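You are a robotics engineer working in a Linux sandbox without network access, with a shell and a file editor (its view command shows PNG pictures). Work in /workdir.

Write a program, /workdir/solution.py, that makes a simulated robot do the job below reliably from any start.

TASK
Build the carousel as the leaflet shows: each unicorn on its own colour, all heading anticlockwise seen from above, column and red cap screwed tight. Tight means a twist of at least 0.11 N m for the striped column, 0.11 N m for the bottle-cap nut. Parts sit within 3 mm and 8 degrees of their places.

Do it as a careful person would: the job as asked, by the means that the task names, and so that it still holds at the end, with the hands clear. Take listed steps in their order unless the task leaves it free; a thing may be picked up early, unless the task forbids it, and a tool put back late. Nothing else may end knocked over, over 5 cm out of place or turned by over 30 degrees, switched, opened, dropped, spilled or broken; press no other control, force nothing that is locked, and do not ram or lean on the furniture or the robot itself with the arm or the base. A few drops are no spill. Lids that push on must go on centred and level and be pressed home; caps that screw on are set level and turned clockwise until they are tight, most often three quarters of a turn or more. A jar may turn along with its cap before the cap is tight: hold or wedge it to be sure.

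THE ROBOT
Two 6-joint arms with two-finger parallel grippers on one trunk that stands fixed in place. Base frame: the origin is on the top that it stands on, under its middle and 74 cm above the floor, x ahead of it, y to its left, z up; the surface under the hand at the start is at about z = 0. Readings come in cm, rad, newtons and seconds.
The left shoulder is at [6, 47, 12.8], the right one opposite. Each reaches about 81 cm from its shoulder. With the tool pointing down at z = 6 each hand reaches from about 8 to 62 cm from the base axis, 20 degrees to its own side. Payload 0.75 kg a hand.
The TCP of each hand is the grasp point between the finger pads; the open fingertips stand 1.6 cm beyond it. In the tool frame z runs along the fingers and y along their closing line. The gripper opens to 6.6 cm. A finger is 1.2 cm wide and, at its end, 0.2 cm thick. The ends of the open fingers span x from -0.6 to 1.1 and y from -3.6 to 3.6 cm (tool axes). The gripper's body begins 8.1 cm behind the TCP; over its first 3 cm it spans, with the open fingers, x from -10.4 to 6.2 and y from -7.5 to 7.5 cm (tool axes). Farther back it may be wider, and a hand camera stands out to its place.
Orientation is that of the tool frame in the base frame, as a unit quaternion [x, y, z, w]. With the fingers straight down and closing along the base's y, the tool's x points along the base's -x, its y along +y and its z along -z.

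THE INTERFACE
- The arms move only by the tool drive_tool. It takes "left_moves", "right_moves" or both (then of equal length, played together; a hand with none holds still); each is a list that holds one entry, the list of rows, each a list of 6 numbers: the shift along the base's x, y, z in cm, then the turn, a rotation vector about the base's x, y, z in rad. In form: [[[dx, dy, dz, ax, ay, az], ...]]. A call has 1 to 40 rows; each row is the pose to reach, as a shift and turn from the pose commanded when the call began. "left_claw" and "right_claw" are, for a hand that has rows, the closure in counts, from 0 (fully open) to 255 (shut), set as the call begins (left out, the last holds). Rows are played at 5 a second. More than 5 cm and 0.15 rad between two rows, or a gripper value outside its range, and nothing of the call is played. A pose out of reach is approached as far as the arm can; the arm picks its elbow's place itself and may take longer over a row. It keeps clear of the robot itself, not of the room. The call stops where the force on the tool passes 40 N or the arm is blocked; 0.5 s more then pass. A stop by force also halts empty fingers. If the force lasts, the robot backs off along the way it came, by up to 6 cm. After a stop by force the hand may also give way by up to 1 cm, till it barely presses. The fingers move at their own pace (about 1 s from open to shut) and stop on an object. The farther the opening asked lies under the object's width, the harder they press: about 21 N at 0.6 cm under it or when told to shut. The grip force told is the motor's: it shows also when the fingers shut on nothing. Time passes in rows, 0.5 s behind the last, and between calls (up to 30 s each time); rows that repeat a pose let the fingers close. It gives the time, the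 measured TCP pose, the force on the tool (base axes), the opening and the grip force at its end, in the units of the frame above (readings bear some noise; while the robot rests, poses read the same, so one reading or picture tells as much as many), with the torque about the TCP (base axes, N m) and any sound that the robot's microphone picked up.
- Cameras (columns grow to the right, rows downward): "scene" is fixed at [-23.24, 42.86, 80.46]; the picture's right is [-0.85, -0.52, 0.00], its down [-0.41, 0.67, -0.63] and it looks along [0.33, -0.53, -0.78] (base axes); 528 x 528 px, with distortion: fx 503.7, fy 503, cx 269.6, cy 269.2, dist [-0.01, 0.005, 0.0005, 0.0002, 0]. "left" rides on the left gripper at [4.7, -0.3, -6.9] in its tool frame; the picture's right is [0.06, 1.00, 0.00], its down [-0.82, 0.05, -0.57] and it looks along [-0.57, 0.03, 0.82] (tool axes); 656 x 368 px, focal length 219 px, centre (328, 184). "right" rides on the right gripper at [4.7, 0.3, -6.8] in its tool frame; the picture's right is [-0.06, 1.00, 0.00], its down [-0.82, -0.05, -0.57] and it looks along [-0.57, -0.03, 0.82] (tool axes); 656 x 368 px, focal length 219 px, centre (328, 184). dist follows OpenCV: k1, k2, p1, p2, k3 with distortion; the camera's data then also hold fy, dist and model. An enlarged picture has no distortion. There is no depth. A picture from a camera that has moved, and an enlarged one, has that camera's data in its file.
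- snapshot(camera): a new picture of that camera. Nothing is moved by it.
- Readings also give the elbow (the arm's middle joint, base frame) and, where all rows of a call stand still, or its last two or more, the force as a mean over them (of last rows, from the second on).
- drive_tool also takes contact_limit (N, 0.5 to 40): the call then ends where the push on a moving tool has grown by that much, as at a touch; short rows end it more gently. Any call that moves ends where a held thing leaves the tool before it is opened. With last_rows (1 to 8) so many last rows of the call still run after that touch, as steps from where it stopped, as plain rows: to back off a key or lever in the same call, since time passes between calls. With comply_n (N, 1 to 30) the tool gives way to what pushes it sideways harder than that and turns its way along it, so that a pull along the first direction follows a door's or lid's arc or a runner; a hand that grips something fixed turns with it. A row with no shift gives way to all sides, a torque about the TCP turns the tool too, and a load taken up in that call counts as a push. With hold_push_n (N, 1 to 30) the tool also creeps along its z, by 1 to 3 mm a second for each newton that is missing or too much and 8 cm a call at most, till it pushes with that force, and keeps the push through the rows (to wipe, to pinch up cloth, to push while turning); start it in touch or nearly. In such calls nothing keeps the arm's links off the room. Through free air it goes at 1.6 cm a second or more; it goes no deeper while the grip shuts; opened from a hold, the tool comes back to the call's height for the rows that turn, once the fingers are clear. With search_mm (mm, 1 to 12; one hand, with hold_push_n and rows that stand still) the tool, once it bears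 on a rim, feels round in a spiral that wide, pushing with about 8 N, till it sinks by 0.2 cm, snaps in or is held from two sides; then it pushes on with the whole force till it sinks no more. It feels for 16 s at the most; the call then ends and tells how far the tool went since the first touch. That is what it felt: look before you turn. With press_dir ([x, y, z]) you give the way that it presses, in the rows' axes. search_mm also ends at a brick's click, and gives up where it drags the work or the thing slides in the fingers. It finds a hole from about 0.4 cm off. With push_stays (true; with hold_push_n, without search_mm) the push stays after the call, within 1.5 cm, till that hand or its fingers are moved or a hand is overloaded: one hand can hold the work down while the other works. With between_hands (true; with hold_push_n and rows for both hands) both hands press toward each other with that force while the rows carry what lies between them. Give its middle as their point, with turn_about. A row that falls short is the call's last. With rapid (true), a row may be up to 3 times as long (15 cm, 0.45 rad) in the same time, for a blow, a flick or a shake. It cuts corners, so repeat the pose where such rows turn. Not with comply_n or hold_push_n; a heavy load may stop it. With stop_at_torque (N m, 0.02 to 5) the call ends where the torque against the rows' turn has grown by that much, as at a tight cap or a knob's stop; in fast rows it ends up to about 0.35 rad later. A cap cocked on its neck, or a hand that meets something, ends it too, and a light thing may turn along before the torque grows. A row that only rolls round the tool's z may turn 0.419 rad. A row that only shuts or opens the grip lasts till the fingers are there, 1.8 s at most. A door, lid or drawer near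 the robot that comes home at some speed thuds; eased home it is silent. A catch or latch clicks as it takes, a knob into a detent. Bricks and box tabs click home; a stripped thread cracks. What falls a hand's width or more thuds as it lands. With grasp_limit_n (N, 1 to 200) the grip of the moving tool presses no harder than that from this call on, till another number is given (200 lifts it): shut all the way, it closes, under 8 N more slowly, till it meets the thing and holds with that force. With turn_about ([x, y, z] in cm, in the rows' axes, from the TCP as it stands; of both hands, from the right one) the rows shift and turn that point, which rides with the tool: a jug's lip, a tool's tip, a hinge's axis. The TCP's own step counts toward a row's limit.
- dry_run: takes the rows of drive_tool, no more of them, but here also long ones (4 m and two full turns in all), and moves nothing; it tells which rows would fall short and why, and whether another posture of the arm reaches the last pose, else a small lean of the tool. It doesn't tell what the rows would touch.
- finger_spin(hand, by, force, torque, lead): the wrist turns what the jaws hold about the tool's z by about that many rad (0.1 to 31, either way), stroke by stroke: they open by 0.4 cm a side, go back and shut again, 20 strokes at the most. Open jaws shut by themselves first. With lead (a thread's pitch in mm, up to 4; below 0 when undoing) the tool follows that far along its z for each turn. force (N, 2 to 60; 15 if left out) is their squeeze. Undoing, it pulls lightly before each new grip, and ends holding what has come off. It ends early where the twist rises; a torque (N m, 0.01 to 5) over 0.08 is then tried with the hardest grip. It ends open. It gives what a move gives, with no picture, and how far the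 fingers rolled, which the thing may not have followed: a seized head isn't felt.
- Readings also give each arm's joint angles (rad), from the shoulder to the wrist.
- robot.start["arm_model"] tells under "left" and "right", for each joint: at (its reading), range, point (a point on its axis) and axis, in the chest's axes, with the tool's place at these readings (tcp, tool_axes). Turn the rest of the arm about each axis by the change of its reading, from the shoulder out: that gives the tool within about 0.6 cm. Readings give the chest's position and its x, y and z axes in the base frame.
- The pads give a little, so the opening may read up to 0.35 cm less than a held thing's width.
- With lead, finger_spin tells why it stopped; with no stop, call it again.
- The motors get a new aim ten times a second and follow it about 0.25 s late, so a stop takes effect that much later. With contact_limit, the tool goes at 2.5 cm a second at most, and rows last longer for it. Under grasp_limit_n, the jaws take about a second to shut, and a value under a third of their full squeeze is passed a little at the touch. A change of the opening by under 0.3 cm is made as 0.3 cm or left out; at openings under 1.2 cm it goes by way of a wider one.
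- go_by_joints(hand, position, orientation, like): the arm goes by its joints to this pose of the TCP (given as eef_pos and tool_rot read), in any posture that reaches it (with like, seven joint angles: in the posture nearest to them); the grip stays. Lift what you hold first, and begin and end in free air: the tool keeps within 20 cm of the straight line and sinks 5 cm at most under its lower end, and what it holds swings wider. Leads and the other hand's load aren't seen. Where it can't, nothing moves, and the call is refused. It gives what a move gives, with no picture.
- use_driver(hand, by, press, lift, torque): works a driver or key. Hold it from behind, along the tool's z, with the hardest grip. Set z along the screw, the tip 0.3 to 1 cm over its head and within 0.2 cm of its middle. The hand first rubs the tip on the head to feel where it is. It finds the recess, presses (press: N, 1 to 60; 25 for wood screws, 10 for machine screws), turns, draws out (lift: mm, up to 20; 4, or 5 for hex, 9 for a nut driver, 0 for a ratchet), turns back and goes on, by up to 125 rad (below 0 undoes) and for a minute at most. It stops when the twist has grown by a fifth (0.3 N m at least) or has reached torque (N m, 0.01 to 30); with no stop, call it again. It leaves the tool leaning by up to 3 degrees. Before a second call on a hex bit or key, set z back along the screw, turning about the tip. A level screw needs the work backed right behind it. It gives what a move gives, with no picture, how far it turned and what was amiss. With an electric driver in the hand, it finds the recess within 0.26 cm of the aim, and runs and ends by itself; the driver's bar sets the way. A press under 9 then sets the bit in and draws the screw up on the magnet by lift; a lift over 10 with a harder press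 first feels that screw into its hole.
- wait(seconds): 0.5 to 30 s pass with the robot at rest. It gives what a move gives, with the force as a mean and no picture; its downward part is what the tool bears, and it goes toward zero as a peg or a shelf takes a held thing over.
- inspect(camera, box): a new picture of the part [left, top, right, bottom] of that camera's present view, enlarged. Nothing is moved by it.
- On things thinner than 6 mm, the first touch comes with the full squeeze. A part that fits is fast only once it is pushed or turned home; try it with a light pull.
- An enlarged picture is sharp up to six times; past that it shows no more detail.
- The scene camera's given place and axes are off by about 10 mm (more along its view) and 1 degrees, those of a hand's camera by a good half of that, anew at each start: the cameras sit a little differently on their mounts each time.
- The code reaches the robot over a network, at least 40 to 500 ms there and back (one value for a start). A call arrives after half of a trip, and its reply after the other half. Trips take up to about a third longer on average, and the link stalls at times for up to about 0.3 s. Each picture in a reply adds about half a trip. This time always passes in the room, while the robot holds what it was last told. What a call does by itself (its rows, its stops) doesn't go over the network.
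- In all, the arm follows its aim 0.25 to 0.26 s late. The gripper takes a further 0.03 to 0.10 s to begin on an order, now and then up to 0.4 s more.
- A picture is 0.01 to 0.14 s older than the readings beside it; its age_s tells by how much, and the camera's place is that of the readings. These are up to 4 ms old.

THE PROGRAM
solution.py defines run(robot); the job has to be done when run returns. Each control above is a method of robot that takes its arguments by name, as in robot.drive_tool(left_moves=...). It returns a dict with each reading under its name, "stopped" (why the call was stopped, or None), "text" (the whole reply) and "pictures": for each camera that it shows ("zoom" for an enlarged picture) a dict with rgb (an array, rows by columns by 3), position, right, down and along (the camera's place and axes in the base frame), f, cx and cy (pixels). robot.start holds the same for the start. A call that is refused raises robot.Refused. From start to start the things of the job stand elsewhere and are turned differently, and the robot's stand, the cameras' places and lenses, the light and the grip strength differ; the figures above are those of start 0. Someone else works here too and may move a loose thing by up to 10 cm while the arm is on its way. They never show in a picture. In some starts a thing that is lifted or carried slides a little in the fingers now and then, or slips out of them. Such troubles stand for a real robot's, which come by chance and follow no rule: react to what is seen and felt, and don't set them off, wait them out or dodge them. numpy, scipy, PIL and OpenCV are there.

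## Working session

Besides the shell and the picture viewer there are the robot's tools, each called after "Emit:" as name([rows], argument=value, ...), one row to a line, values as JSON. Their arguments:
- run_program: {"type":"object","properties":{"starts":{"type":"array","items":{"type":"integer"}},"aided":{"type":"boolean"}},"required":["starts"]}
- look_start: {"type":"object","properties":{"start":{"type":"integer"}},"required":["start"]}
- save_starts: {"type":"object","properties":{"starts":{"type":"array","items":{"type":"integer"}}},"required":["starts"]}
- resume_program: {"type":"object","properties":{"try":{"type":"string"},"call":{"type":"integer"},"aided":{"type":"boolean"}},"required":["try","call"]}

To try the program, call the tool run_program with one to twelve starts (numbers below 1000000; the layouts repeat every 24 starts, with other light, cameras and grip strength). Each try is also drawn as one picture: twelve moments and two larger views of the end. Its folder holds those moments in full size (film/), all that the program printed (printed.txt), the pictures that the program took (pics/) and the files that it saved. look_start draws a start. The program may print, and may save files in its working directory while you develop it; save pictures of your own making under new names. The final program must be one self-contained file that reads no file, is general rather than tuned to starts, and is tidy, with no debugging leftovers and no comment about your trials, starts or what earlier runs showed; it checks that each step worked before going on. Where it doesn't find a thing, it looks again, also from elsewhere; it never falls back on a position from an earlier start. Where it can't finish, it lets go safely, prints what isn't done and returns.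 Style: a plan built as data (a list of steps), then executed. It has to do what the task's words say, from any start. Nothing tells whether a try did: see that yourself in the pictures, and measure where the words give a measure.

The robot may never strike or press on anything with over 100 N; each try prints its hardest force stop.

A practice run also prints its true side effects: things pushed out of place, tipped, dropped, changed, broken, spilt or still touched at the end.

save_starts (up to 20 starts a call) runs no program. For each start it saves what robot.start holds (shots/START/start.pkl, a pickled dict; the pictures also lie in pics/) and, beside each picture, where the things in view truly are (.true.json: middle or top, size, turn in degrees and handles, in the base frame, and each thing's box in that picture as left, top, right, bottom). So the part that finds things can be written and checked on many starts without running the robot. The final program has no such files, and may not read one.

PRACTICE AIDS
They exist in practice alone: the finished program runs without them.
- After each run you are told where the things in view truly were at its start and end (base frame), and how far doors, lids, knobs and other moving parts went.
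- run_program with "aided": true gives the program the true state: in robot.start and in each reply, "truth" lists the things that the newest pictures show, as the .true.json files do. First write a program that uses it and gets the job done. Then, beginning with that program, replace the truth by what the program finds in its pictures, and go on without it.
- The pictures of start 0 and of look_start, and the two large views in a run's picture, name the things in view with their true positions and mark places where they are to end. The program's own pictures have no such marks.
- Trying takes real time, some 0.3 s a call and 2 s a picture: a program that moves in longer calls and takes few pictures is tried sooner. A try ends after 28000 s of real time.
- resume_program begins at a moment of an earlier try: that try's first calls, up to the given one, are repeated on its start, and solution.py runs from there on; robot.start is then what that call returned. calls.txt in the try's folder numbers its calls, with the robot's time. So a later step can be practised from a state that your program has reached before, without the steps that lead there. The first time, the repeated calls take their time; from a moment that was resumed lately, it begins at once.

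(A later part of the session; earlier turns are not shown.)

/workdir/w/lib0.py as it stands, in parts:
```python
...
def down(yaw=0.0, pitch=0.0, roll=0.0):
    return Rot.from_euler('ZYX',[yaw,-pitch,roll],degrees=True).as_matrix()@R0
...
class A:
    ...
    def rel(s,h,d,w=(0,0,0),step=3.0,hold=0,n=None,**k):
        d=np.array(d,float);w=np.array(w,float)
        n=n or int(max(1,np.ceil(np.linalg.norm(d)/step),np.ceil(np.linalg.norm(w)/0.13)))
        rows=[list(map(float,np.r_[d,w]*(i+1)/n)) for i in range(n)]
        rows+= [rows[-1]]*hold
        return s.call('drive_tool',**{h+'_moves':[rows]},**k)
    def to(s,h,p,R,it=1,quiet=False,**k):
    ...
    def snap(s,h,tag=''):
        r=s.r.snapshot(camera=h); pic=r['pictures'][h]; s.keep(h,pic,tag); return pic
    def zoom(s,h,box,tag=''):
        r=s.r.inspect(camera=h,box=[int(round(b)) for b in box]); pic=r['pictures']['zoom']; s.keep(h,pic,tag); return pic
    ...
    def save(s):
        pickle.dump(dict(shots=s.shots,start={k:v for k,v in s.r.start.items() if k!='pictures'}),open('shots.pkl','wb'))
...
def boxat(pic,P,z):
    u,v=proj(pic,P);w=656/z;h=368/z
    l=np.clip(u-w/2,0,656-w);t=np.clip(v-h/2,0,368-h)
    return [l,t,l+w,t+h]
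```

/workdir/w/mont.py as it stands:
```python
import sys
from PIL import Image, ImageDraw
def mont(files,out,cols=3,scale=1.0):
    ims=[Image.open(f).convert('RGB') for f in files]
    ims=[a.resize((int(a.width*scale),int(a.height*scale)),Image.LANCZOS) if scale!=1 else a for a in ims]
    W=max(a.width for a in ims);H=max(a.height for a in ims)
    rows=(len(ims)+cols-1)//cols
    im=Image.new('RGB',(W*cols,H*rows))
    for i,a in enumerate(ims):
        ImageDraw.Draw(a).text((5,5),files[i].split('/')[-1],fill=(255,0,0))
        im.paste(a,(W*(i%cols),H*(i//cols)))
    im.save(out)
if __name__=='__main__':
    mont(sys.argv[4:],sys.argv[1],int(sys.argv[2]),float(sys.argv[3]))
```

Emit:
run_program(starts=[1], aided=true)

```text
start 1: the program ran to its end; ended at 80 s after 90 calls; force stops 0; side effects: uc yellow is still touched; picture: runs/006_start1/film.png
truly, at the start (base frame, cm): carousel base middle [16.7, 3.3, 3.8], turned -73.0 degrees; wooden spacer middle [-2.0, 27.8, 1.3], turned -107.0 degrees; carousel deck middle [2.0, -22.7, 1.6], turned -170.0 degrees; pink carousel unicorn middle [7.2, 28.4, 4.2], turned -92.0 degrees; yellow carousel unicorn middle [1.2, 28.6, 4.2], turned -92.0 degrees; green carousel unicorn middle [13.2, 28.3, 4.2], turned -92.0 degrees; blue carousel unicorn middle [6.9, 19.4, 4.2], turned -92.0 degrees; purple carousel unicorn middle [12.9, 19.3, 4.2], turned -92.0 degrees; striped canopy middle [22.5, -19.4, 3.0], turned 90.0 degrees; striped column middle [21.0, 19.0, 6.8], turned 88.0 degrees; bottle-cap nut middle [19.6, 38.1, 0.7], turned 113.0 degrees; coin chute middle [33.0, -64.5, 4.6], turned 180.0 degrees; rider board middle [11.6, 23.8, 1.1], turned -92.0 degrees; carousel leaflet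 middle [44.9, 3.5, 13.3], turned -81.0 degrees; canopy board middle [13.7, -19.4, 0.3], turned -90.0 degrees; sorter base middle [31.5, -86.0, 5.1], turned -90.0 degrees
truly, at the end (base frame, cm): carousel base middle [16.7, 3.3, 3.8], turned -73.0 degrees; wooden spacer middle [-1.6, 28.4, 1.3], turned -108.0 degrees; carousel deck middle [2.0, -22.7, 1.6], turned -170.0 degrees; pink carousel unicorn middle [7.7, 28.8, 4.2], turned -93.0 degrees; yellow carousel unicorn middle [18.1, 9.8, 19.5], turned -89.0 degrees; green carousel unicorn middle [13.7, 28.5, 4.2], turned -93.0 degrees; blue carousel unicorn middle [7.2, 19.9, 4.2], turned -93.0 degrees; purple carousel unicorn middle [13.2, 19.5, 4.2], turned -93.0 degrees; striped canopy middle [22.5, -19.4, 3.0], turned 90.0 degrees; striped column middle [21.2, 19.1, 6.8], turned 87.0 degrees; bottle-cap nut middle [19.6, 38.1, 0.7], turned 113.0 degrees; canopy board middle [13.7, -19.4, 0.3], turned -90.0 degrees; rider board middle [11.9, 24.1, 1.1], turned -93.0 degrees; carousel leaflet middle [44.9, 3.5, 13.3], turned -81.0 degrees
0.81] [-3.9, 13.4, -7.5] [1.258, 0.117, 0.0, 1.515, 0.01, 1.525, -0.311]
[0, 0, 0.1] [17.82, 9.77, 20.24] [-89.84  -0.65  -0.81] [-3.8, 13.9, -6.8] [1.258, 0.117, 0.0, 1.511, 0.01, 1.529, -0.311]
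[0, 0, 0.1] [17.84, 9.71, 20.45] [-89.84  -0.49  -0.81] [-4.1, 14.3, -7.6] [1.258, 0.117, 0.0, 1.503, 0.01, 1.534, -0.311]
[0, 0, 0.1] [17.85, 9.64, 20.62] [-89.84  -0.41  -0.73] [-4.9, 14.1, -7.4] [1.258, 0.119, 0.0, 1.496, 0.01, 1.539, -0.311]
[0, 0, 0.1] [17.84, 9.66, 20.64] [-89.84  -0.49  -0.81] [-3.5, 12.7, -6.7] [1.258, 0.119, 0.0, 1.494, 0.01, 1.541, -0.311]
[0, 0, 0.1] [17.84, 9.69, 20.68] [-89.84  -0.65  -0.81] [-4.3, 12.1, -6.8] [1.258, 0.119, 0.0, 1.494, 0.01, 1.545, -0.311]
[0, 0, 0.1] [17.85, 9.68, 20.84] [-89.84  -0.65  -0.81] [-3.9, 13.0, -7.5] [1.258, 0.119, 0.0, 1.489, 0.01, 1.55, -0.309]
[0, 0, -0.1] [17.85, 9.67, 20.85] [-89.84  -0.65  -0.81] [-1.6, 8.3, -3.7] [1.258, 0.119, 0.0, 1.487, 0.01, 1.55, -0.309]
[0, 0, -0.1] [17.85, 9.66, 20.85] [-89.84  -0.65  -0.81] [0.1, 0.8, 3.4] [1.258, 0.119, 0.0, 1.487, 0.01, 1.55, -0.309]
[0, 0, -0.1] [17.85, 9.66, 20.84] [-89.84  -0.65  -0.81] [0.2, 0.2, 2.9] [1.258, 0.119, 0.0, 1.487, 0.01, 1.55, -0.309]
[0, 0, -0.1] [17.89, 9.63, 20.82] [-89.84  -0.49  -0.81] [0.7, -1.6, 3.8] [1.258, 0.119, 0.0, 1.489, 0.01, 1.546, -0.309]
[0, 0, -0.1] [17.89, 9.54, 20.81] [-89.84  -0.33  -0.65] [0.1, -1.9, 7.0] [1.258, 0.12, 0.0, 1.489, 0.01, 1.543, -0.309]
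[0, 0, -0.1] [17.88, 9.58, 20.67] [-89.84  -0.33  -0.65] [2.1, -5.3, 5.9] [1.258, 0.12, 0.0, 1.492, 0.01, 1.539, -0.309]
[0, 0, -0.1] [17.9, 9.53, 20.57] [-89.84  -0.24  -0.73] [1.3, -3.9, 6.4] [1.258, 0.12, 0.0, 1.496, 0.01, 1.534, -0.309]
[0, 0, -0.1] [17.9, 9.53, 20.54] [-89.84  -0.24  -0.73] [0.9, -3.9, 7.0] [1.258, 0.12, 0.0, 1.496, 0.01, 1.534, -0.309]
[0, 0, -0.1] [17.9, 9.51, 20.44] [-89.84  -0.24  -0.73] [0.7, -3.9, 5.1] [1.258, 0.12, 0.0, 1.499, 0.01, 1.529, -0.309]
[0, 0, -0.1] [17.91, 9.5, 20.36] [-89.84  -0.24  -0.73] [1.1, -4.8, 7.6] [1.258, 0.12, 0.0, 1.503, 0.01, 1.527, -0.309]
[0, 0, -0.1] [17.89, 9.53, 20.19] [-89.84  -0.33  -0.65] [1.1, -3.5, 6.8] [1.258, 0.12, 0.0, 1.508, 0.01, 1.524, -0.309]
[0, 0, -0.1] [17.87, 9.58, 20.09] [-89.84  -0.41  -0.73] [1.5, -4.1, 6.9] [1.258, 0.12, 0.0, 1.51, 0.01, 1.522, -0.309]
[0, 0, -0.1] [17.86, 9.62, 19.91] [-89.84  -0.49  -0.81] [1.8, -4.5, 6.1] [1.258, 0.12, 0.0, 1.517, 0.01, 1.517, -0.309]
[0, 0, -0.1] [17.87, 9.57, 19.89] [-89.84  -0.24  -0.73] [-0.4, -1.1, 5.1] [1.258, 0.12, 0.0, 1.517, 0.01, 1.513, -0.309]
```

```bash
cd /workdir; d=runs/006_start1; ls $d; grep -E "^left to|^right to|^\[|^left_(eef|open|wrist_f)" $d/printed.txt | head -72 | cut -c1-170; python3 w/mont.py w/a.png 3 0.8 $(ls $d/pics/*.png | tail -15)
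```

```text
calls.txt
film
film.png
pics
printed.txt
shots.pkl
solution.py
left to [22. 28. 22.] err [-0.01  0.01  0.01] [ 0.8   0.46 -0.11] None t 1.6 F [7.2, -6.9, 5.2]
left to [-3. 28. 20.] err [ 0.27  0.44 -0.04] [-0.23 -1.38  0.34] None t 4.0 F [5.2, 7.7, -6.0]
left to [-5.8 28.6  8.2] err [ 0.02 -0.07  0.12] [ 0.16  0.48 -0.68] None t 5.9 F [9.9, 7.0, -0.8]
left to [-5.8 28.6  8.2] err [-0.06 -0.03 -0.02] [-0.21 -0.39 -0.09] None t 6.7 F [10.3, 5.8, -0.4]
left to [-3.8 28.6 18.2] err [-0.32 -0.18 -0.59] [ 1.26 -1.26  0.23] None t 8.9 F [-1.3, -1.1, -9.3]
left to [ 1.2 28.6 14.2] err [-0.03 -0.18  0.63] [2.13 1.26 0.13] None t 12.2 F [-2.8, -5.8, 5.8]
left to [ 1.2 28.6 14.2] err [ 0.06  0.1  -0.04] [ 0.66  0.47 -0.11] None t 13.0 F [-0.2, -10.4, 3.0]
left to [ 1.2 28.6  9.7] err [ 0.16 -0.07  0.46] [-1.13  0.02 -0.11] None t 14.2 F [0.8, -0.3, 7.2]
left to [ 1.2 28.6  9.7] err [ 0.03  0.06 -0.22] [-0.09 -0.24  0.06] None t 15.0 F [0.7, 1.3, 4.2]
left to [ 1.2 28.6  4.7] err [-0.18 -0.15  0.35] [-0.33 -0.16  0.06] None t 16.2 F [1.1, -1.6, 7.1]
left to [ 1.2 28.6  4.7] err [-0.06  0.   -0.17] [-0.08  0.24  0.06] None t 17.0 F [-1.4, -0.8, 7.1]
left_eef_pos: [1.15, 28.69, 4.46]
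left_wrist_force: [0.3, 0.6, 10.6]
left_opening: 0.16
left_eef_pos: [1.29, 29.09, 9.65]
left_wrist_force: [0.6, -1.7, -10.0]
left_opening: 0.16
left to [ 1.2 28.6 19.2] err [ 0.03 -0.3  -0.03] [ 0.24 -0.09 -0.11] None t 23.1 F [-2.1, -1.2, -8.6]
left to [18. 10. 20.] err [-0.45  0.06  0.19] [ 0.11 -1.38 -0.46] None t 26.6 F [-4.9, 13.3, -7.1]
right to [ 25. -20.  22.] err [-0.01 -0.38 -0.05] [ 0.24  0.4  -0.4 ] None t 29.8 F [-7.5, -9.8, -7.8]
right to [18. -6. 19.] err [0.12 0.29 0.52] [ 0.01 -0.57  0.45] None t 32.0 F [1.5, 2.0, 5.8]
right to [18. -6. 19.] err [-0.09  0.08 -0.09] [-0.02  0.25  0.03] None t 32.7 F [2.2, 4.4, 6.0]
left to [18. 10. 20.] err [ 0.09  0.16 -0.03] [0.41 0.73 0.49] None t 36.2 F [-5.2, 14.1, -7.5]
[0.1, 0, 0] [18.15, 10.08, 19.96] [-89.6   -0.41  -0.73] [-4.7, 13.5, -6.4] [1.248, 0.108, 0.0, 1.531, 0.009, 1.515, -0.318]
[0.1, 0, 0] [18.29, 10.08, 19.96] [-89.6   -0.41  -0.73] [-4.9, 12.5, -6.3] [1.244, 0.11, 0.0, 1.529, 0.009, 1.515, -0.321]
[0.1, 0, 0] [18.38, 10.1, 19.96] [-89.68  -0.41  -0.73] [-5.1, 12.7, -6.2] [1.243, 0.11, 0.0, 1.529, 0.009, 1.515, -0.325]
[0.1, 0, 0] [18.42, 10.04, 19.94] [-89.68  -0.49  -0.65] [-4.3, 13.9, -6.7] [1.243, 0.113, 0.0, 1.525, 0.009, 1.515, -0.325]
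[0.1, 0, 0] [18.58, 10.06, 19.92] [-89.68  -0.49  -0.81] [-5.1, 11.9, -5.8] [1.237, 0.115, 0.0, 1.524, 0.009, 1.517, -0.328]
[0.1, 0, 0] [18.67, 10.08, 19.93] [-89.68  -0.49  -0.81] [-5.5, 13.2, -6.0] [1.236, 0.115, 0.0, 1.522, 0.009, 1.518, -0.332]
[-0.1, 0, 0] [18.68, 10.06, 19.93] [-89.68  -0.49  -0.81] [-4.0, 14.0, -7.1] [1.236, 0.117, 0.0, 1.522, 0.009, 1.518, -0.332]
[-0.1, 0, 0] [18.68, 10.05, 19.94] [-89.68  -0.49  -0.81] [-4.0, 11.1, -6.8] [1.236, 0.117, 0.0, 1.52, 0.009, 1.518, -0.332]
[-0.1, 0, 0] [18.6, 10.02, 19.98] [-89.84  -0.49  -0.81] [-1.0, 5.4, -2.0] [1.237, 0.117, 0.0, 1.52, 0.009, 1.518, -0.332]
[-0.1, 0, 0] [18.53, 9.97, 19.96] [-89.84  -0.49  -0.81] [-0.7, 5.4, -1.2] [1.239, 0.117, 0.0, 1.52, 0.009, 1.518, -0.328]
[-0.1, 0, 0] [18.42, 9.97, 19.96] [-89.84  -0.49  -0.81] [-0.8, 5.5, -1.9] [1.243, 0.117, 0.0, 1.52, 0.009, 1.518, -0.326]
[-0.1, 0, 0] [18.31, 9.91, 19.96] [-89.84  -0.49  -0.81] [1.7, 0.8, 0.4] [1.246, 0.117, 0.0, 1.52, 0.009, 1.518, -0.323]
[-0.1, 0, 0] [18.27, 9.9, 19.95] [-89.84  -0.49  -0.81] [1.7, -2.8, 3.5] [1.246, 0.117, 0.0, 1.52, 0.009, 1.518, -0.321]
[-0.1, 0, 0] [18.15, 9.9, 19.94] [-89.68  -0.65  -0.81] [3.0, -6.4, 4.8] [1.25, 0.117, 0.0, 1.522, 0.009, 1.518, -0.318]
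[-0.1, 0, 0] [18.06, 9.86, 19.87] [-89.68  -0.65  -0.81] [2.6, -5.3, 4.2] [1.251, 0.117, 0.0, 1.522, 0.009, 1.518, -0.316]
[-0.1, 0, 0] [17.94, 9.85, 19.88] [-89.68  -0.65  -0.81] [3.3, -5.8, 4.5] [1.255, 0.117, 0.0, 1.522, 0.009, 1.518, -0.312]
[0, 0.1, 0] [17.93, 9.9, 19.82] [-89.68  -0.81  -0.81] [2.7, -8.5, 5.1] [1.255, 0.117, 0.0, 1.524, 0.01, 1.518, -0.312]
[0, 0.1, 0] [17.92, 9.94, 19.77] [-89.68  -0.89  -0.89] [3.3, -9.1, 4.7] [1.255, 0.117, 0.0, 1.527, 0.01, 1.518, -0.312]
[0, 0.1, 0] [17.87, 10.12, 19.49] [-89.69  -1.3   -0.97] [3.0, -12.4, 5.5] [1.255, 0.117, 0.0, 1.536, 0.01, 1.517, -0.312]
[0, 0.1, 0] [17.86, 10.15, 19.45] [-89.69  -1.46  -1.13] [3.7, -12.4, 5.2] [1.255, 0.117, 0.0, 1.538, 0.01, 1.517, -0.312]
[0, 0.1, 0] [17.85, 10.22, 19.37] [-89.69  -1.46  -1.13] [4.0, -12.4, 5.3] [1.255, 0.115, 0.0, 1.541, 0.01, 1.517, -0.312]
[0, 0.1, 0] [17.83, 10.33, 19.22] [-89.7   -1.87  -1.21] [4.6, -13.8, 4.7] [1.253, 0.115, 0.0, 1.548, 0.01, 1.515, -0.312]
[0, -0.1, 0] [17.82, 10.36, 19.19] [-89.7   -1.87  -1.21] [2.9, -8.1, 2.1] [1.253, 0.115, 0.0, 1.548, 0.01, 1.515, -0.312]
[0, -0.1, 0] [17.82, 10.36, 19.2] [-89.7   -1.87  -1.21] [0.9, -1.3, -3.3] [1.253, 0.115, 0.0, 1.548, 0.01, 1.515, -0.312]
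[0, -0.1, 0] [17.83, 10.35, 19.22] [-89.7   -1.87  -1.21] [0.3, -1.3, -4.0] [1.253, 0.115, 0.0, 1.548, 0.01, 1.515, -0.312]
[0, -0.1, 0] [17.83, 10.34, 19.24] [-89.69  -1.7   -1.21] [-1.0, 3.4, -7.0] [1.253, 0.115, 0.0, 1.548, 0.01, 1.515, -0.312]
[0, -0.1, 0] [17.86, 10.27, 19.33] [-89.69  -1.46  -1.13] [-1.7, 8.8, -6.1] [1.253, 0.115, 0.0, 1.545, 0.01, 1.515, -0.312]
[0, -0.1, 0] [17.85, 10.13, 19.46] [-89.69  -1.22  -1.05] [-2.1, 7.4, -5.5] [1.255, 0.115, 0.0, 1.539, 0.01, 1.515, -0.312]
[0, -0.1, 0] [17.83, 10.1, 19.48] [-89.69  -1.22  -1.05] [-2.6, 9.6, -6.0] [1.255, 0.115, 0.0, 1.538, 0.01, 1.515, -0.312]
[0, -0.1, 0] [17.84, 9.99, 19.68] [-89.68  -0.89  -0.89] [-3.6, 12.3, -6.3] [1.257, 0.115, 0.0, 1.532, 0.01, 1.515, -0.312]
[0, -0.1, 0] [17.79, 9.96, 19.7] [-89.68  -0.73  -0.89] [-2.7, 12.2, -6.1] [1.257, 0.115, 0.0, 1.531, 0.01, 1.515, -0.311]
[0, -0.1, 0] [17.86, 9.79, 19.92] [-89.68  -0.49  -0.81] [-4.2, 14.6, -6.7] [1.258, 0.115, 0.0, 1.524, 0.01, 1.515, -0.311]
[0, 0, 0.1] [17.84, 9.77, 19.99] [-89.84  -0.49  -0.81] [-4.6, 13.3, -6.7] [1.258, 0.115, 0.0, 1.52, 0.01, 1.518, -0.311]
[0, 0, 0.1] [17.83, 9.77, 20.01] [-89.84  -0.49  -0.81] [-3.1, 12.9, -5.8] [1.258, 0.117, 0.0, 1.518, 0.01, 1.52, -0.311]
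[0, 0, 0.1] [17.82, 9.77, 20.08] [-89.84  -0.65  -0.81] [-3.4, 13.2, -7.1] [1.258, 0.117, 0.0, 1.517, 0.01, 1.524, -0.311]
[0, 0, 0.1] [17.82, 9.77, 20.12] [-89.84  -0.65  -0.81] [-3.9, 13.4, -7.5] [1.258, 0.117, 0.0, 1.515, 0.01, 1.525, -0.311]
[0, 0, 0.1] [17.82, 9.77, 20.24] [-89.84  -0.65  -0.81] [-3.8, 13.9, -6.8] [1.258, 0.117, 0.0, 1.511, 0.01, 1.529, -0.311]
[0, 0, 0.1] [17.84, 9.71, 20.45] [-89.84  -0.49  -0.81] [-4.1, 14.3, -7.6] [1.258, 0.117, 0.0, 1.503, 0.01, 1.534, -0.311]
[0, 0, 0.1] [17.85, 9.64, 20.62] [-89.84  -0.41  -0.73] [-4.9, 14.1, -7.4] [1.258, 0.119, 0.0, 1.496, 0.01, 1.539, -0.311]
[0, 0, 0.1] [17.84, 9.66, 20.64] [-89.84  -0.49  -0.81] [-3.5, 12.7, -6.7] [1.258, 0.119, 0.0, 1.494, 0.01, 1.541, -0.311]
[0, 0, 0.1] [17.84, 9.69, 20.68] [-89.84  -0.65  -0.81] [-4.3, 12.1, -6.8] [1.258, 0.119, 0.0, 1.494, 0.01, 1.545, -0.311]
[0, 0, 0.1] [17.85, 9.68, 20.84] [-89.84  -0.65  -0.81] [-3.9, 13.0, -7.5] [1.258, 0.119, 0.0, 1.489, 0.01, 1.55, -0.309]
[0, 0, -0.1] [17.85, 9.67, 20.85] [-89.84  -0.65  -0.81] [-1.6, 8.3, -3.7] [1.258, 0.119, 0.0, 1.487, 0.01, 1.55, -0.309]
[0, 0, -0.1] [17.85, 9.66, 20.85] [-89.84  -0.65  -0.81] [0.1, 0.8, 3.4] [1.258, 0.119, 0.0, 1.487, 0.01, 1.55, -0.309]
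[0, 0, -0.1] [17.85, 9.66, 20.84] [-89.84  -0.65  -0.81] [0.2, 0.2, 2.9] [1.258, 0.119, 0.0, 1.487, 0.01, 1.55, -0.309]
[0, 0, -0.1] [17.89, 9.63, 20.82] [-89.84  -0.49  -0.81] [0.7, -1.6, 3.8] [1.258, 0.119, 0.0, 1.489, 0.01, 1.546, -0.309]
[0, 0, -0.1] [17.89, 9.54, 20.81] [-89.84  -0.33  -0.65] [0.1, -1.9, 7.0] [1.258, 0.12, 0.0, 1.489, 0.01, 1.543, -0.309]
[0, 0, -0.1] [17.88, 9.58, 20.67] [-89.84  -0.33  -0.65] [2.1, -5.3, 5.9] [1.258, 0.12, 0.0, 1.492, 0.01, 1.539, -0.309]
[0, 0, -0.1] [17.9, 9.53, 20.57] [-89.84  -0.24  -0.73] [1.3, -3.9, 6.4] [1.258, 0.12, 0.0, 1.496, 0.01, 1.534, -0.309]
```

View /workdir/w/a.png

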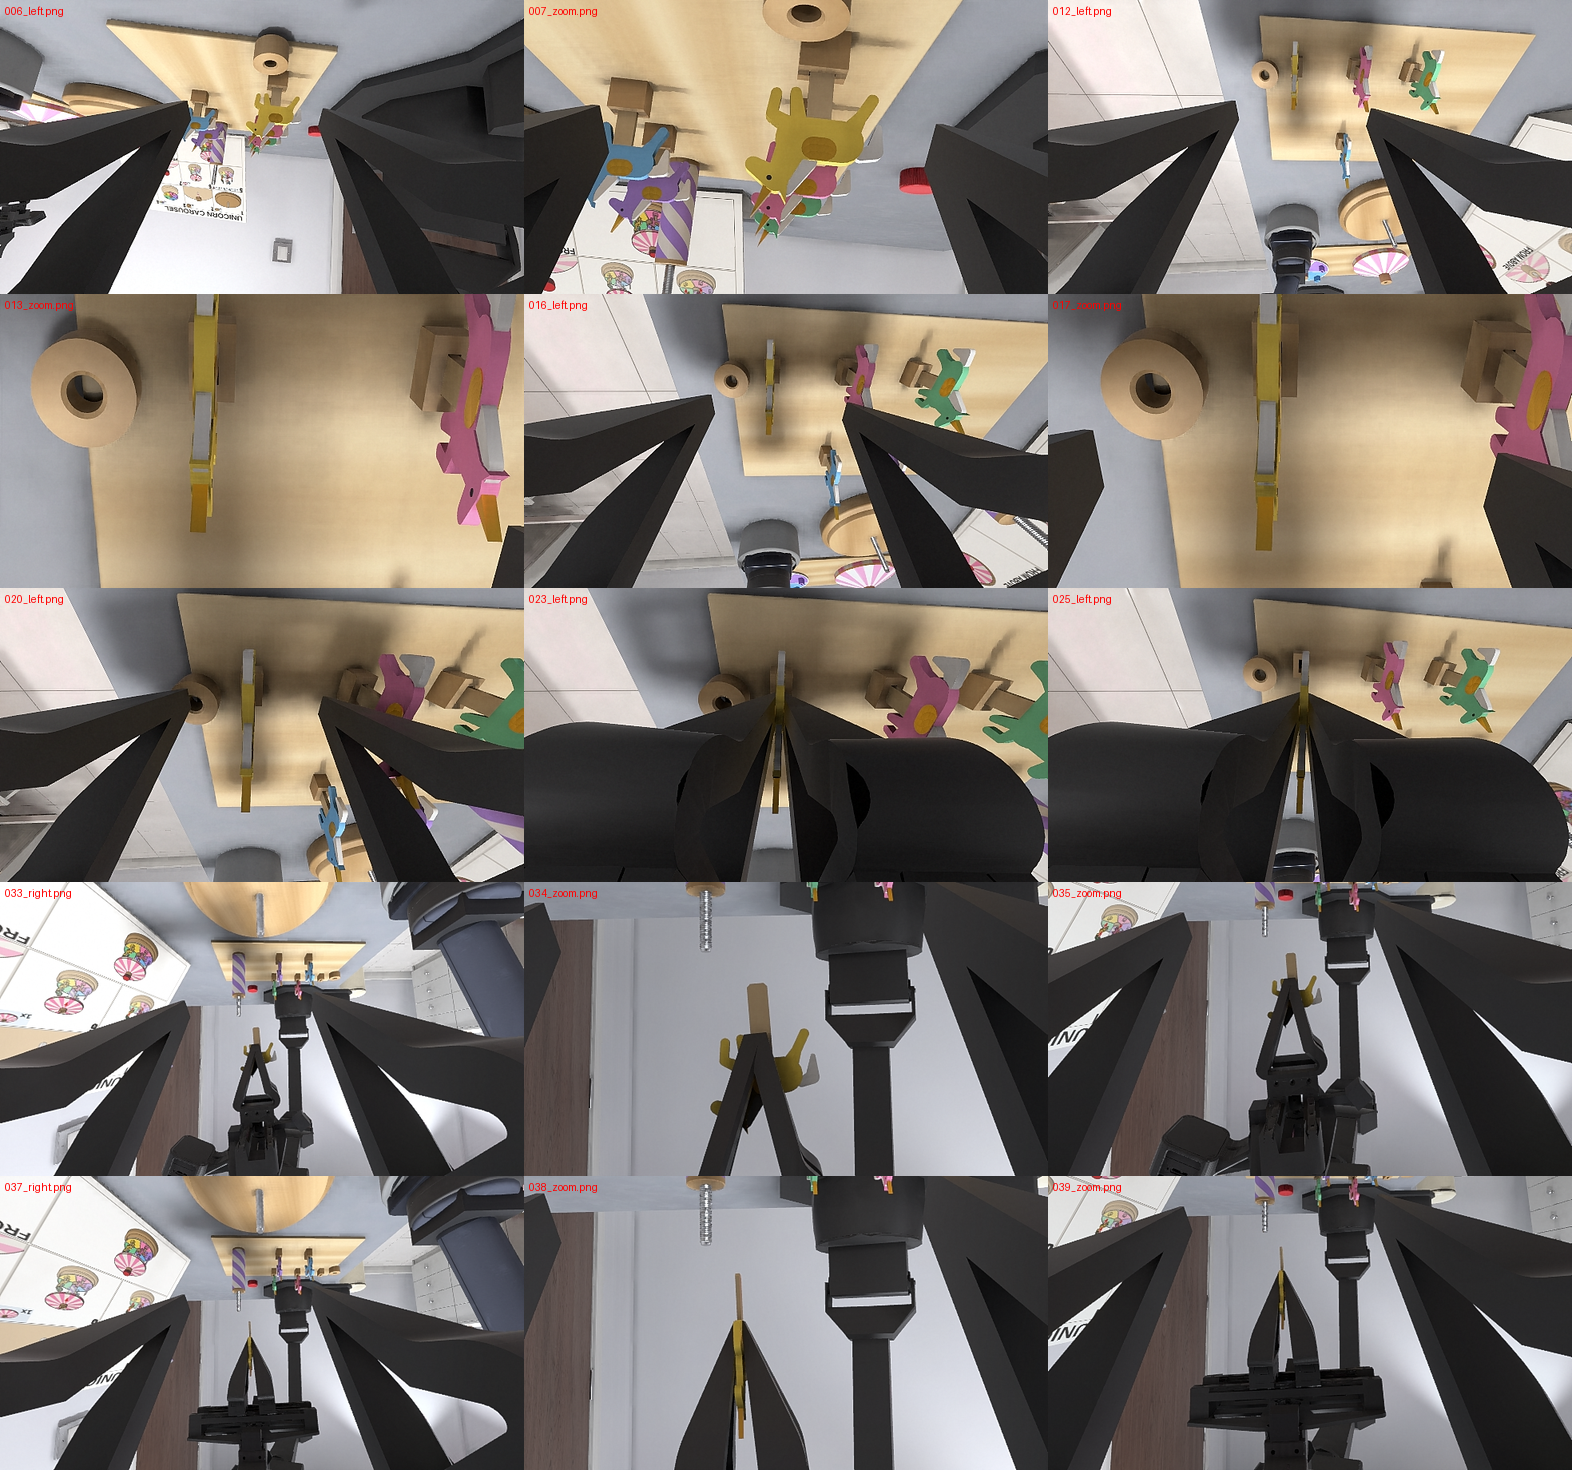

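```bash
cd /workdir; cat w/lib0.py > solution.py; cat >> solution.py <<'EOF'
def run(robot):
    t0=time.time()
    a=A(robot)
    T={x['name']:np.array(x['centre']) for x in robot.start['truth']}
    b=T['carousel base']*[1,1,0]; dk=T['carousel deck']*[1,1,0]; cn=T['striped canopy']*[1,1,0]
    a.to('right',[25,-30,25],down(0))
    a.to('left',[24,24,28],down(0))
    a.to('left',b+[2,0,20],down(0),it=2)
    for yaw in (40,-20,-80,-140,-200):
        a.to('left',b+[2,0,20],down(yaw),it=1); a.snap('left','roll')
    for c in (80,160,0):
        a.rel('left',[0,0,0],hold=4,left_claw=c); a.snap('left','claw'); a.zoom('left',[197,80,459,227],'claw')
    for yaw,pitch,d in ((-90,0,[0,2,11]),(-90,35,[0,12,16]),(-40,35,[-5,10,17]),(-140,35,[8,8,17]),(-80,-20,[0,4,24])):
        a.to('left',b+d,down(yaw,pitch),it=1); p=a.snap('left','base'); a.zoom('left',boxat(p,b+[0,0,3],2),'base')
    a.to('left',[20,30,28],down(-40)); a.snap('left','base')
    for yaw,pitch,d in ((90,0,[0,0,20]),(90,35,[0,-12,16]),(80,55,[-2,-14,10])):
        a.to('right',b+d,down(yaw,pitch),it=1); p=a.snap('right','base'); a.zoom('right',boxat(p,b+[0,0,3],2),'base')
    a.to('right',cn+[0,0,20],down(90,0))
    for yaw,pitch,d in ((90,0,[0,0,14]),(90,45,[0,-12,8])):
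        a.to('right',cn+d,down(yaw,pitch),it=1); p=a.snap('right','canopy'); a.zoom('right',boxat(p,cn+[0,0,3],1.6),'canopy')
    a.to('right',cn+[0,-10,18],down(90,0))
    for yaw,pitch,d in ((90,0,[0,0,14]),(160,0,[0,0,14]),(160,45,[12,-4,11]),(20,0,[0,0,14]),(20,0,[2,1,8])):
        a.to('right',dk+d,down(yaw,pitch),it=1); p=a.snap('right','deck'); a.zoom('right',boxat(p,dk+[0,0,1],1.6),'deck')
    for c in (80,160,0):
        a.rel('right',[0,0,0],hold=4,right_claw=c); a.snap('right','claw'); a.zoom('right',[197,80,459,227],'claw')
    a.save(); print(time.time()-t0,len(a.shots))
EOF
```

```text
(no output)
```

Emit:
run_program(starts=[1,4], aided=true)

```text
start 1: the program ran to its end; ended at 78 s after 82 calls; force stops 0; side effects: none; picture: runs/007_start1/film.png
truly, at the start (base frame, cm): carousel base middle [16.7, 3.3, 3.8], turned -73.0 degrees; wooden spacer middle [-2.0, 27.8, 1.3], turned -107.0 degrees; carousel deck middle [2.0, -22.7, 1.6], turned -170.0 degrees; pink carousel unicorn middle [7.2, 28.4, 4.2], turned -92.0 degrees; yellow carousel unicorn middle [1.2, 28.6, 4.2], turned -92.0 degrees; green carousel unicorn middle [13.2, 28.3, 4.2], turned -92.0 degrees; blue carousel unicorn middle [6.9, 19.4, 4.2], turned -92.0 degrees; purple carousel unicorn middle [12.9, 19.3, 4.2], turned -92.0 degrees; striped canopy middle [22.5, -19.4, 3.0], turned 90.0 degrees; striped column middle [21.0, 19.0, 6.8], turned 88.0 degrees; bottle-cap nut middle [19.6, 38.1, 0.7], turned 113.0 degrees; coin chute middle [33.0, -64.5, 4.6], turned 180.0 degrees; rider board middle [11.6, 23.8, 1.1], turned -92.0 degrees; carousel leaflet middle [44.9, 3.5, 13.3], turned -81.0 degrees; canopy board middle [13.7, -19.4, 0.3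], turned -90.0 degrees; sorter base middle [31.5, -86.0, 5.1], turned -90.0 degrees
truly, at the end (base frame, cm): carousel base middle [16.7, 3.3, 3.8], turned -73.0 degrees; wooden spacer middle [-2.0, 27.8, 1.3], turned -107.0 degrees; carousel deck middle [2.0, -22.7, 1.6], turned -170.0 degrees; pink carousel unicorn middle [7.2, 28.4, 4.2], turned -92.0 degrees; yellow carousel unicorn middle [1.2, 28.6, 4.2], turned -92.0 degrees; green carousel unicorn middle [13.2, 28.3, 4.2], turned -92.0 degrees; blue carousel unicorn middle [6.9, 19.4, 4.2], turned -92.0 degrees; purple carousel unicorn middle [12.9, 19.3, 4.2], turned -92.0 degrees; striped canopy middle [22.5, -19.4, 3.0], turned 90.0 degrees; striped column middle [21.0, 19.0, 6.8], turned 88.0 degrees; bottle-cap nut middle [19.6, 38.1, 0.7], turned 113.0 degrees; canopy board middle [13.7, -19.4, 0.3], turned -90.0 degrees; rider board middle [11.6, 23.8, 1.1], turned -92.0 degrees; carousel leaflet middle [44.9, 3.5, 13.3], turned -81.0 degrees
 None t 5.9 F [-5.5, 18.1, -7.4]
left to [18.7  3.3 20. ] err [ 0.11 -0.2  -0.11] [-0.23 -0.34  0.23] None t 6.7 F [-3.7, 14.9, -7.0]
left to [18.7  3.3 20. ] err [-0.07 -0.09  0.08] [ 0.44 -0.21 -0.23] None t 8.5 F [-3.5, 16.9, -8.4]
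left to [18.7  3.3 20. ] err [-0.12 -0.16  0.  ] [0.01 0.7  0.42] None t 10.9 F [-2.4, 7.2, -1.4]
left to [18.7  3.3 20. ] err [ 0.04  0.03 -0.01] [0.34 0.76 0.14] None t 13.4 F [-0.7, 1.3, 2.0]
left to [18.7  3.3 20. ] err [-0.02 -0.02 -0.02] [ 0.33  1.1  -0.01] None t 15.9 F [-2.1, 7.2, -2.2]
left to [18.7  3.3 20. ] err [-0.05 -0.07 -0.2 ] [ 0.27  0.88 -0.17] None t 18.4 F [-0.9, -1.4, -0.5]
left to [16.7  5.3 11. ] err [ 0.06  0.25 -0.57] [ 2.67 -0.24 -0.32] None t 28.7 F [2.9, -12.6, 0.2]
left to [16.7 15.3 16. ] err [-0.13 -0.31  0.69] [-0.15  0.02  0.33] None t 30.6 F [4.9, -9.5, 3.0]
left to [11.7 13.3 17. ] err [0.03 0.49 0.3 ] [-0.13 -1.67  0.04] None t 33.2 F [3.2, 10.5, -5.1]
left to [24.7 11.3 17. ] err [-0.3  -0.18 -0.11] [0.8  1.42 0.57] None t 37.0 F [-9.6, 9.5, -4.0]
left to [16.7  7.3 24. ] err [ 0.41 -0.06  0.11] [ 0.7  -0.28 -1.08] None t 40.2 F [-5.3, 21.4, -11.4]
left to [20. 30. 28.] err [-0.03 -0.41  0.  ] [ 0.53  0.78 -0.6 ] None t 42.5 F [6.1, -7.4, 8.8]
right to [16.7  3.3 20. ] err [-0.04 -0.42 -0.5 ] [-0.08  0.73 -0.49] None t 45.8 F [-5.2, -23.9, -10.5]
right to [16.7 -8.7 16. ] err [-0.22  0.3  -0.29] [-1.46  0.16  0.56] None t 47.7 F [4.0, 12.9, 2.6]
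right to [ 14.7 -10.7  10. ] err [0.6  0.42 1.64] [-3.51 -0.04  2.05] None t 49.6 F [6.7, 11.3, -1.6]
right to [ 22.5 -19.4  20. ] err [-7.2   8.77 -8.63] [50.25 -3.68 -7.45] None t 50.5 F [0.8, 8.0, -2.2]
right to [ 22.5 -19.4  14. ] err [-0.26  0.05  0.65] [1.38 0.41 0.16] None t 52.9 F [-6.4, -9.3, -5.5]
right to [ 22.5 -31.4   8. ] err [0.41 0.13 0.39] [-0.61 -0.9   0.06] None t 55.1 F [1.6, 2.1, 5.3]
right to [ 22.5 -29.4  18. ] err [-0.2  -0.17 -0.34] [ 0.97  0.32 -0.89] None t 57.3 F [-5.9, -7.0, -5.3]
right to [  2.  -22.7  14. ] err [ 0.25 -0.32  0.05] [-0.97 -0.49 -0.16] None t 59.5 F [2.2, -10.4, -3.5]
right to [  2.  -22.7  14. ] err [-0.04  0.13  0.02] [-0.58  0.68  0.3 ] None t 62.6 F [1.1, -8.6, -2.6]
right to [ 14.  -26.7  11. ] err [-0.45  0.01  0.03] [-0.17  0.04  0.01] None t 64.8 F [-8.9, -6.4, -2.1]
right to [  2.  -22.7  14. ] err [ 0.44 -0.04 -0.11] [-1.01 -0.88  0.73] None t 70.3 F [0.6, -10.5, -6.5]
right to [  4.  -21.7   8. ] err [-0.1   0.33  0.61] [ 0.34  0.06 -0.19] None t 71.6 F [-1.1, 1.9, 6.5]
213.36288332939148 48

start 4: the program ran to its end; ended at 96 s after 81 calls; force stops 0; side effects: none; picture: runs/007_start4/film.png
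truly, at the start (base frame, cm): carousel base middle [20.1, -2.1, 3.8], turned -14.0 degrees; wooden spacer middle [-1.2, 17.8, 1.3], turned 104.0 degrees; carousel deck middle [5.7, -22.0, 1.6], turned 7.0 degrees; pink carousel unicorn middle [7.4, 24.4, 4.2], turned -94.0 degrees; yellow carousel unicorn middle [1.4, 24.8, 4.2], turned -94.0 degrees; green carousel unicorn middle [13.4, 24.0, 4.2], turned -94.0 degrees; blue carousel unicorn middle [6.9, 15.4, 4.2], turned -94.0 degrees; purple carousel unicorn middle [12.8, 15.0, 4.2], turned -94.0 degrees; striped canopy middle [23.5, -25.8, 3.0], turned 90.0 degrees; striped column middle [20.9, 14.5, 6.8], turned 86.0 degrees; bottle-cap nut middle [10.6, 32.6, 0.7], turned 14.0 degrees; carousel leaflet middle [44.1, -7.5, 13.3], turned -87.0 degrees; rider board middle [11.7, 19.6, 1.1], turned -94.0 degrees; canopy board middle [14.7, -25.8, 0.3], turned -90.0 degrees
truly, at the end (base frame, cm): carousel base middle [20.1, -2.1, 3.8], turned -14.0 degrees; wooden spacer middle [-1.2, 17.8, 1.3], turned 104.0 degrees; carousel deck middle [5.7, -22.0, 1.6], turned 7.0 degrees; pink carousel unicorn middle [7.4, 24.4, 4.2], turned -94.0 degrees; yellow carousel unicorn middle [1.4, 24.8, 4.2], turned -94.0 degrees; green carousel unicorn middle [13.4, 24.0, 4.2], turned -94.0 degrees; blue carousel unicorn middle [6.9, 15.4, 4.2], turned -94.0 degrees; purple carousel unicorn middle [12.8, 15.0, 4.2], turned -94.0 degrees; striped canopy middle [23.5, -25.8, 3.0], turned 90.0 degrees; striped column middle [20.9, 14.5, 6.8], turned 86.0 degrees; bottle-cap nut middle [10.6, 32.6, 0.7], turned 14.0 degrees; canopy board middle [14.7, -25.8, 0.3], turned -90.0 degrees; rider board middle [11.7, 19.6,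 1.1], turned -94.0 degrees; carousel leaflet middle [44.1, -7.5, 13.3], turned -87.0 degrees
0.02] [0. 0. 0.] None t 7.8 F [-8.5, 24.0, -9.6]
left to [22.1 -2.1 20. ] err [-0.02 -0.07 -0.09] [ 0.01 -0.36 -0.59] None t 9.8 F [2.8, -8.7, 6.9]
left to [22.1 -2.1 20. ] err [0.09 0.02 0.01] [0.21 0.54 0.66] None t 12.7 F [-8.2, 23.3, -8.9]
left to [22.1 -2.1 20. ] err [-0.03  0.01  0.01] [0.24 1.   0.14] None t 15.6 F [-7.6, 22.1, -8.6]
left to [22.1 -2.1 20. ] err [ 0.02 -0.06 -0.18] [ 0.26  0.95 -0.12] None t 18.5 F [-1.3, 2.8, -1.1]
left to [22.1 -2.1 20. ] err [ 0.04 -0.03 -0.3 ] [ 0.52  0.96 -0.04] None t 21.4 F [4.2, -15.1, 7.8]
left to [20.1 -0.1 11. ] err [ 0.18  0.22 -0.96] [ 3.4  -0.49 -0.16] None t 34.2 F [6.2, -21.1, 0.9]
left to [20.1  9.9 16. ] err [-0.21 -0.32  0.84] [-0.49  0.1   0.05] None t 36.9 F [6.3, -11.2, 1.9]
left to [15.1  7.9 17. ] err [0.07 0.47 0.8 ] [-0.05 -1.78  0.46] None t 40.0 F [1.9, 11.4, -3.7]
left to [28.1  5.9 17. ] err [-0.31 -0.13 -0.11] [0.42 1.29 0.46] None t 44.4 F [-11.6, 10.4, -3.2]
unreachable left [20.1  1.9 24. ] [-8.00000000e+01 -2.00000000e+01 -6.36110936e-15] [ 1.14547941  0.64943098  0.74202147  0.00519799  2.04156377 -3.06960463] 0.0003979605400189295
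left to [20. 30. 28.] err [ 0.34 -0.4  -0.27] [ 1.36  0.72 -1.22] None t 49.7 F [0.7, -2.8, -5.3]
right to [20.1 -2.1 20. ] err [-0.15 -0.24 -0.36] [-0.08  1.05 -0.65] None t 53.4 F [-5.5, -17.4, -7.5]
right to [ 20.1 -14.1  16. ] err [-0.06  0.25 -0.47] [-1.13  0.24  0.84] None t 56.0 F [6.6, 11.0, 0.1]
right to [ 18.1 -16.1  10. ] err [ 0.07 -0.14  0.77] [ 0.99 -1.04 -0.47] None t 58.5 F [4.6, 4.7, 0.5]
right to [ 23.5 -25.8  20. ] err [-0.13 -0.11  0.21] [ 0.65  0.32 -0.4 ] None t 61.9 F [-4.6, -8.9, -7.0]
right to [ 23.5 -25.8  14. ] err [0.16 0.03 0.46] [ 0.08 -0.08 -0.16] None t 63.2 F [-0.1, -1.4, 5.9]
right to [ 23.5 -37.8   8. ] err [ 0.16  0.16 -0.19] [-1.08 -0.77  0.38] None t 66.1 F [1.6, 0.0, 4.2]
right to [ 23.5 -35.8  18. ] err [-0.34 -0.03 -0.32] [ 1.22  0.08 -0.81] None t 69.0 F [-7.0, -4.8, -5.3]
right to [  5.7 -22.   14. ] err [ 0.33 -0.25  0.  ] [-0.89  0.08  0.16] None t 71.4 F [0.3, -8.7, -1.0]
right to [  5.7 -22.   14. ] err [-0.07  0.01 -0.02] [-0.39  0.42 -0.17] None t 74.8 F [-0.4, -4.8, -0.4]
right to [ 17.7 -26.   11. ] err [-0.41  0.02  0.12] [ 0.46  0.08 -0.01] None t 77.7 F [-8.1, -4.6, -0.8]
right to [  5.7 -22.   14. ] err [ 0.32 -0.02 -0.09] [-0.6  -0.57  0.39] None t 84.3 F [-0.9, -8.2, -3.0]
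right to [  7.7 -21.    8. ] err [-0.04  0.17  0.43] [ 0.09  0.13 -0.19] None t 86.3 F [-1.4, -0.3, 6.6]
255.8891429901123 48
```

```bash
cd /workdir; cat > w/ld.py <<'EOF'
import pickle, numpy as np, cv2
from PIL import Image, ImageDraw
def load(d): return pickle.load(open(f'/workdir/runs/{d}/shots.pkl','rb'))
def sheet(ims,out,cols=3,scale=1.0,labels=None):
    ims=[Image.fromarray(np.asarray(a).astype(np.uint8)) for a in ims]
    ims=[a.resize((int(a.width*scale),int(a.height*scale)),Image.LANCZOS) if scale!=1 else a for a in ims]
    W=max(a.width for a in ims);H=max(a.height for a in ims)
    im=Image.new('RGB',(W*cols,H*((len(ims)+cols-1)//cols)))
    for i,a in enumerate(ims):
        ImageDraw.Draw(a).text((5,5),str(labels[i] if labels is not None else i),fill=(255,0,0))
        im.paste(a,(W*(i%cols),H*(i//cols)))
    im.save(out)
EOF
cd w; python3 -c "
from ld import *
S=load('007_start1')['shots']
for i,s in enumerate(S): print(i,s['tag'],s['cam'],round(s['f']),s['opening'],end=' | ')
I=[1,2,5,6,7,8,10,11,12,14,23,25,26,29,32,33,34,39]
sheet([S[i]['rgb'] for i in I],'a.png',3,0.8,I)
"
```

```text
0 roll left 219 6.6 | 1 roll left 219 6.6 | 2 roll left 219 6.6 | 3 roll left 219 6.6 | 4 roll left 219 6.6 | 5 claw left 219 4.51 | 6 claw left 547 4.51 | 7 claw left 219 2.51 | 8 claw left 547 2.51 | 9 claw left 219 6.6 | 10 claw left 547 6.6 | 11 base left 219 6.6 | 12 base left 437 6.6 | 13 base left 219 6.6 | 14 base left 437 6.6 | 15 base left 219 6.6 | 16 base left 437 6.6 | 17 base left 219 6.6 | 18 base left 437 6.6 | 19 base left 219 6.6 | 20 base left 437 6.6 | 21 base left 219 6.6 | 22 base right 219 6.6 | 23 base right 437 6.6 | 24 base right 219 6.6 | 25 base right 437 6.6 | 26 base right 219 6.6 | 27 base right 437 6.6 | 28 canopy right 219 6.6 | 29 canopy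 right 350 6.6 | 30 canopy right 219 6.6 | 31 canopy right 350 6.6 | 32 deck right 219 6.6 | 33 deck right 350 6.6 | 34 deck right 219 6.6 | 35 deck right 350 6.6 | 36 deck right 219 6.6 | 37 deck right 350 6.6 | 38 deck right 219 6.6 | 39 deck right 350 6.6 | 40 deck right 219 6.6 | 41 deck right 350 6.6 | 42 claw right 219 4.51 | 43 claw right 547 4.51 | 44 claw right 219 2.51 | 45 claw right 547 2.51 | 46 claw right 219 6.55 | 47 claw right 547 6.55 | 
```

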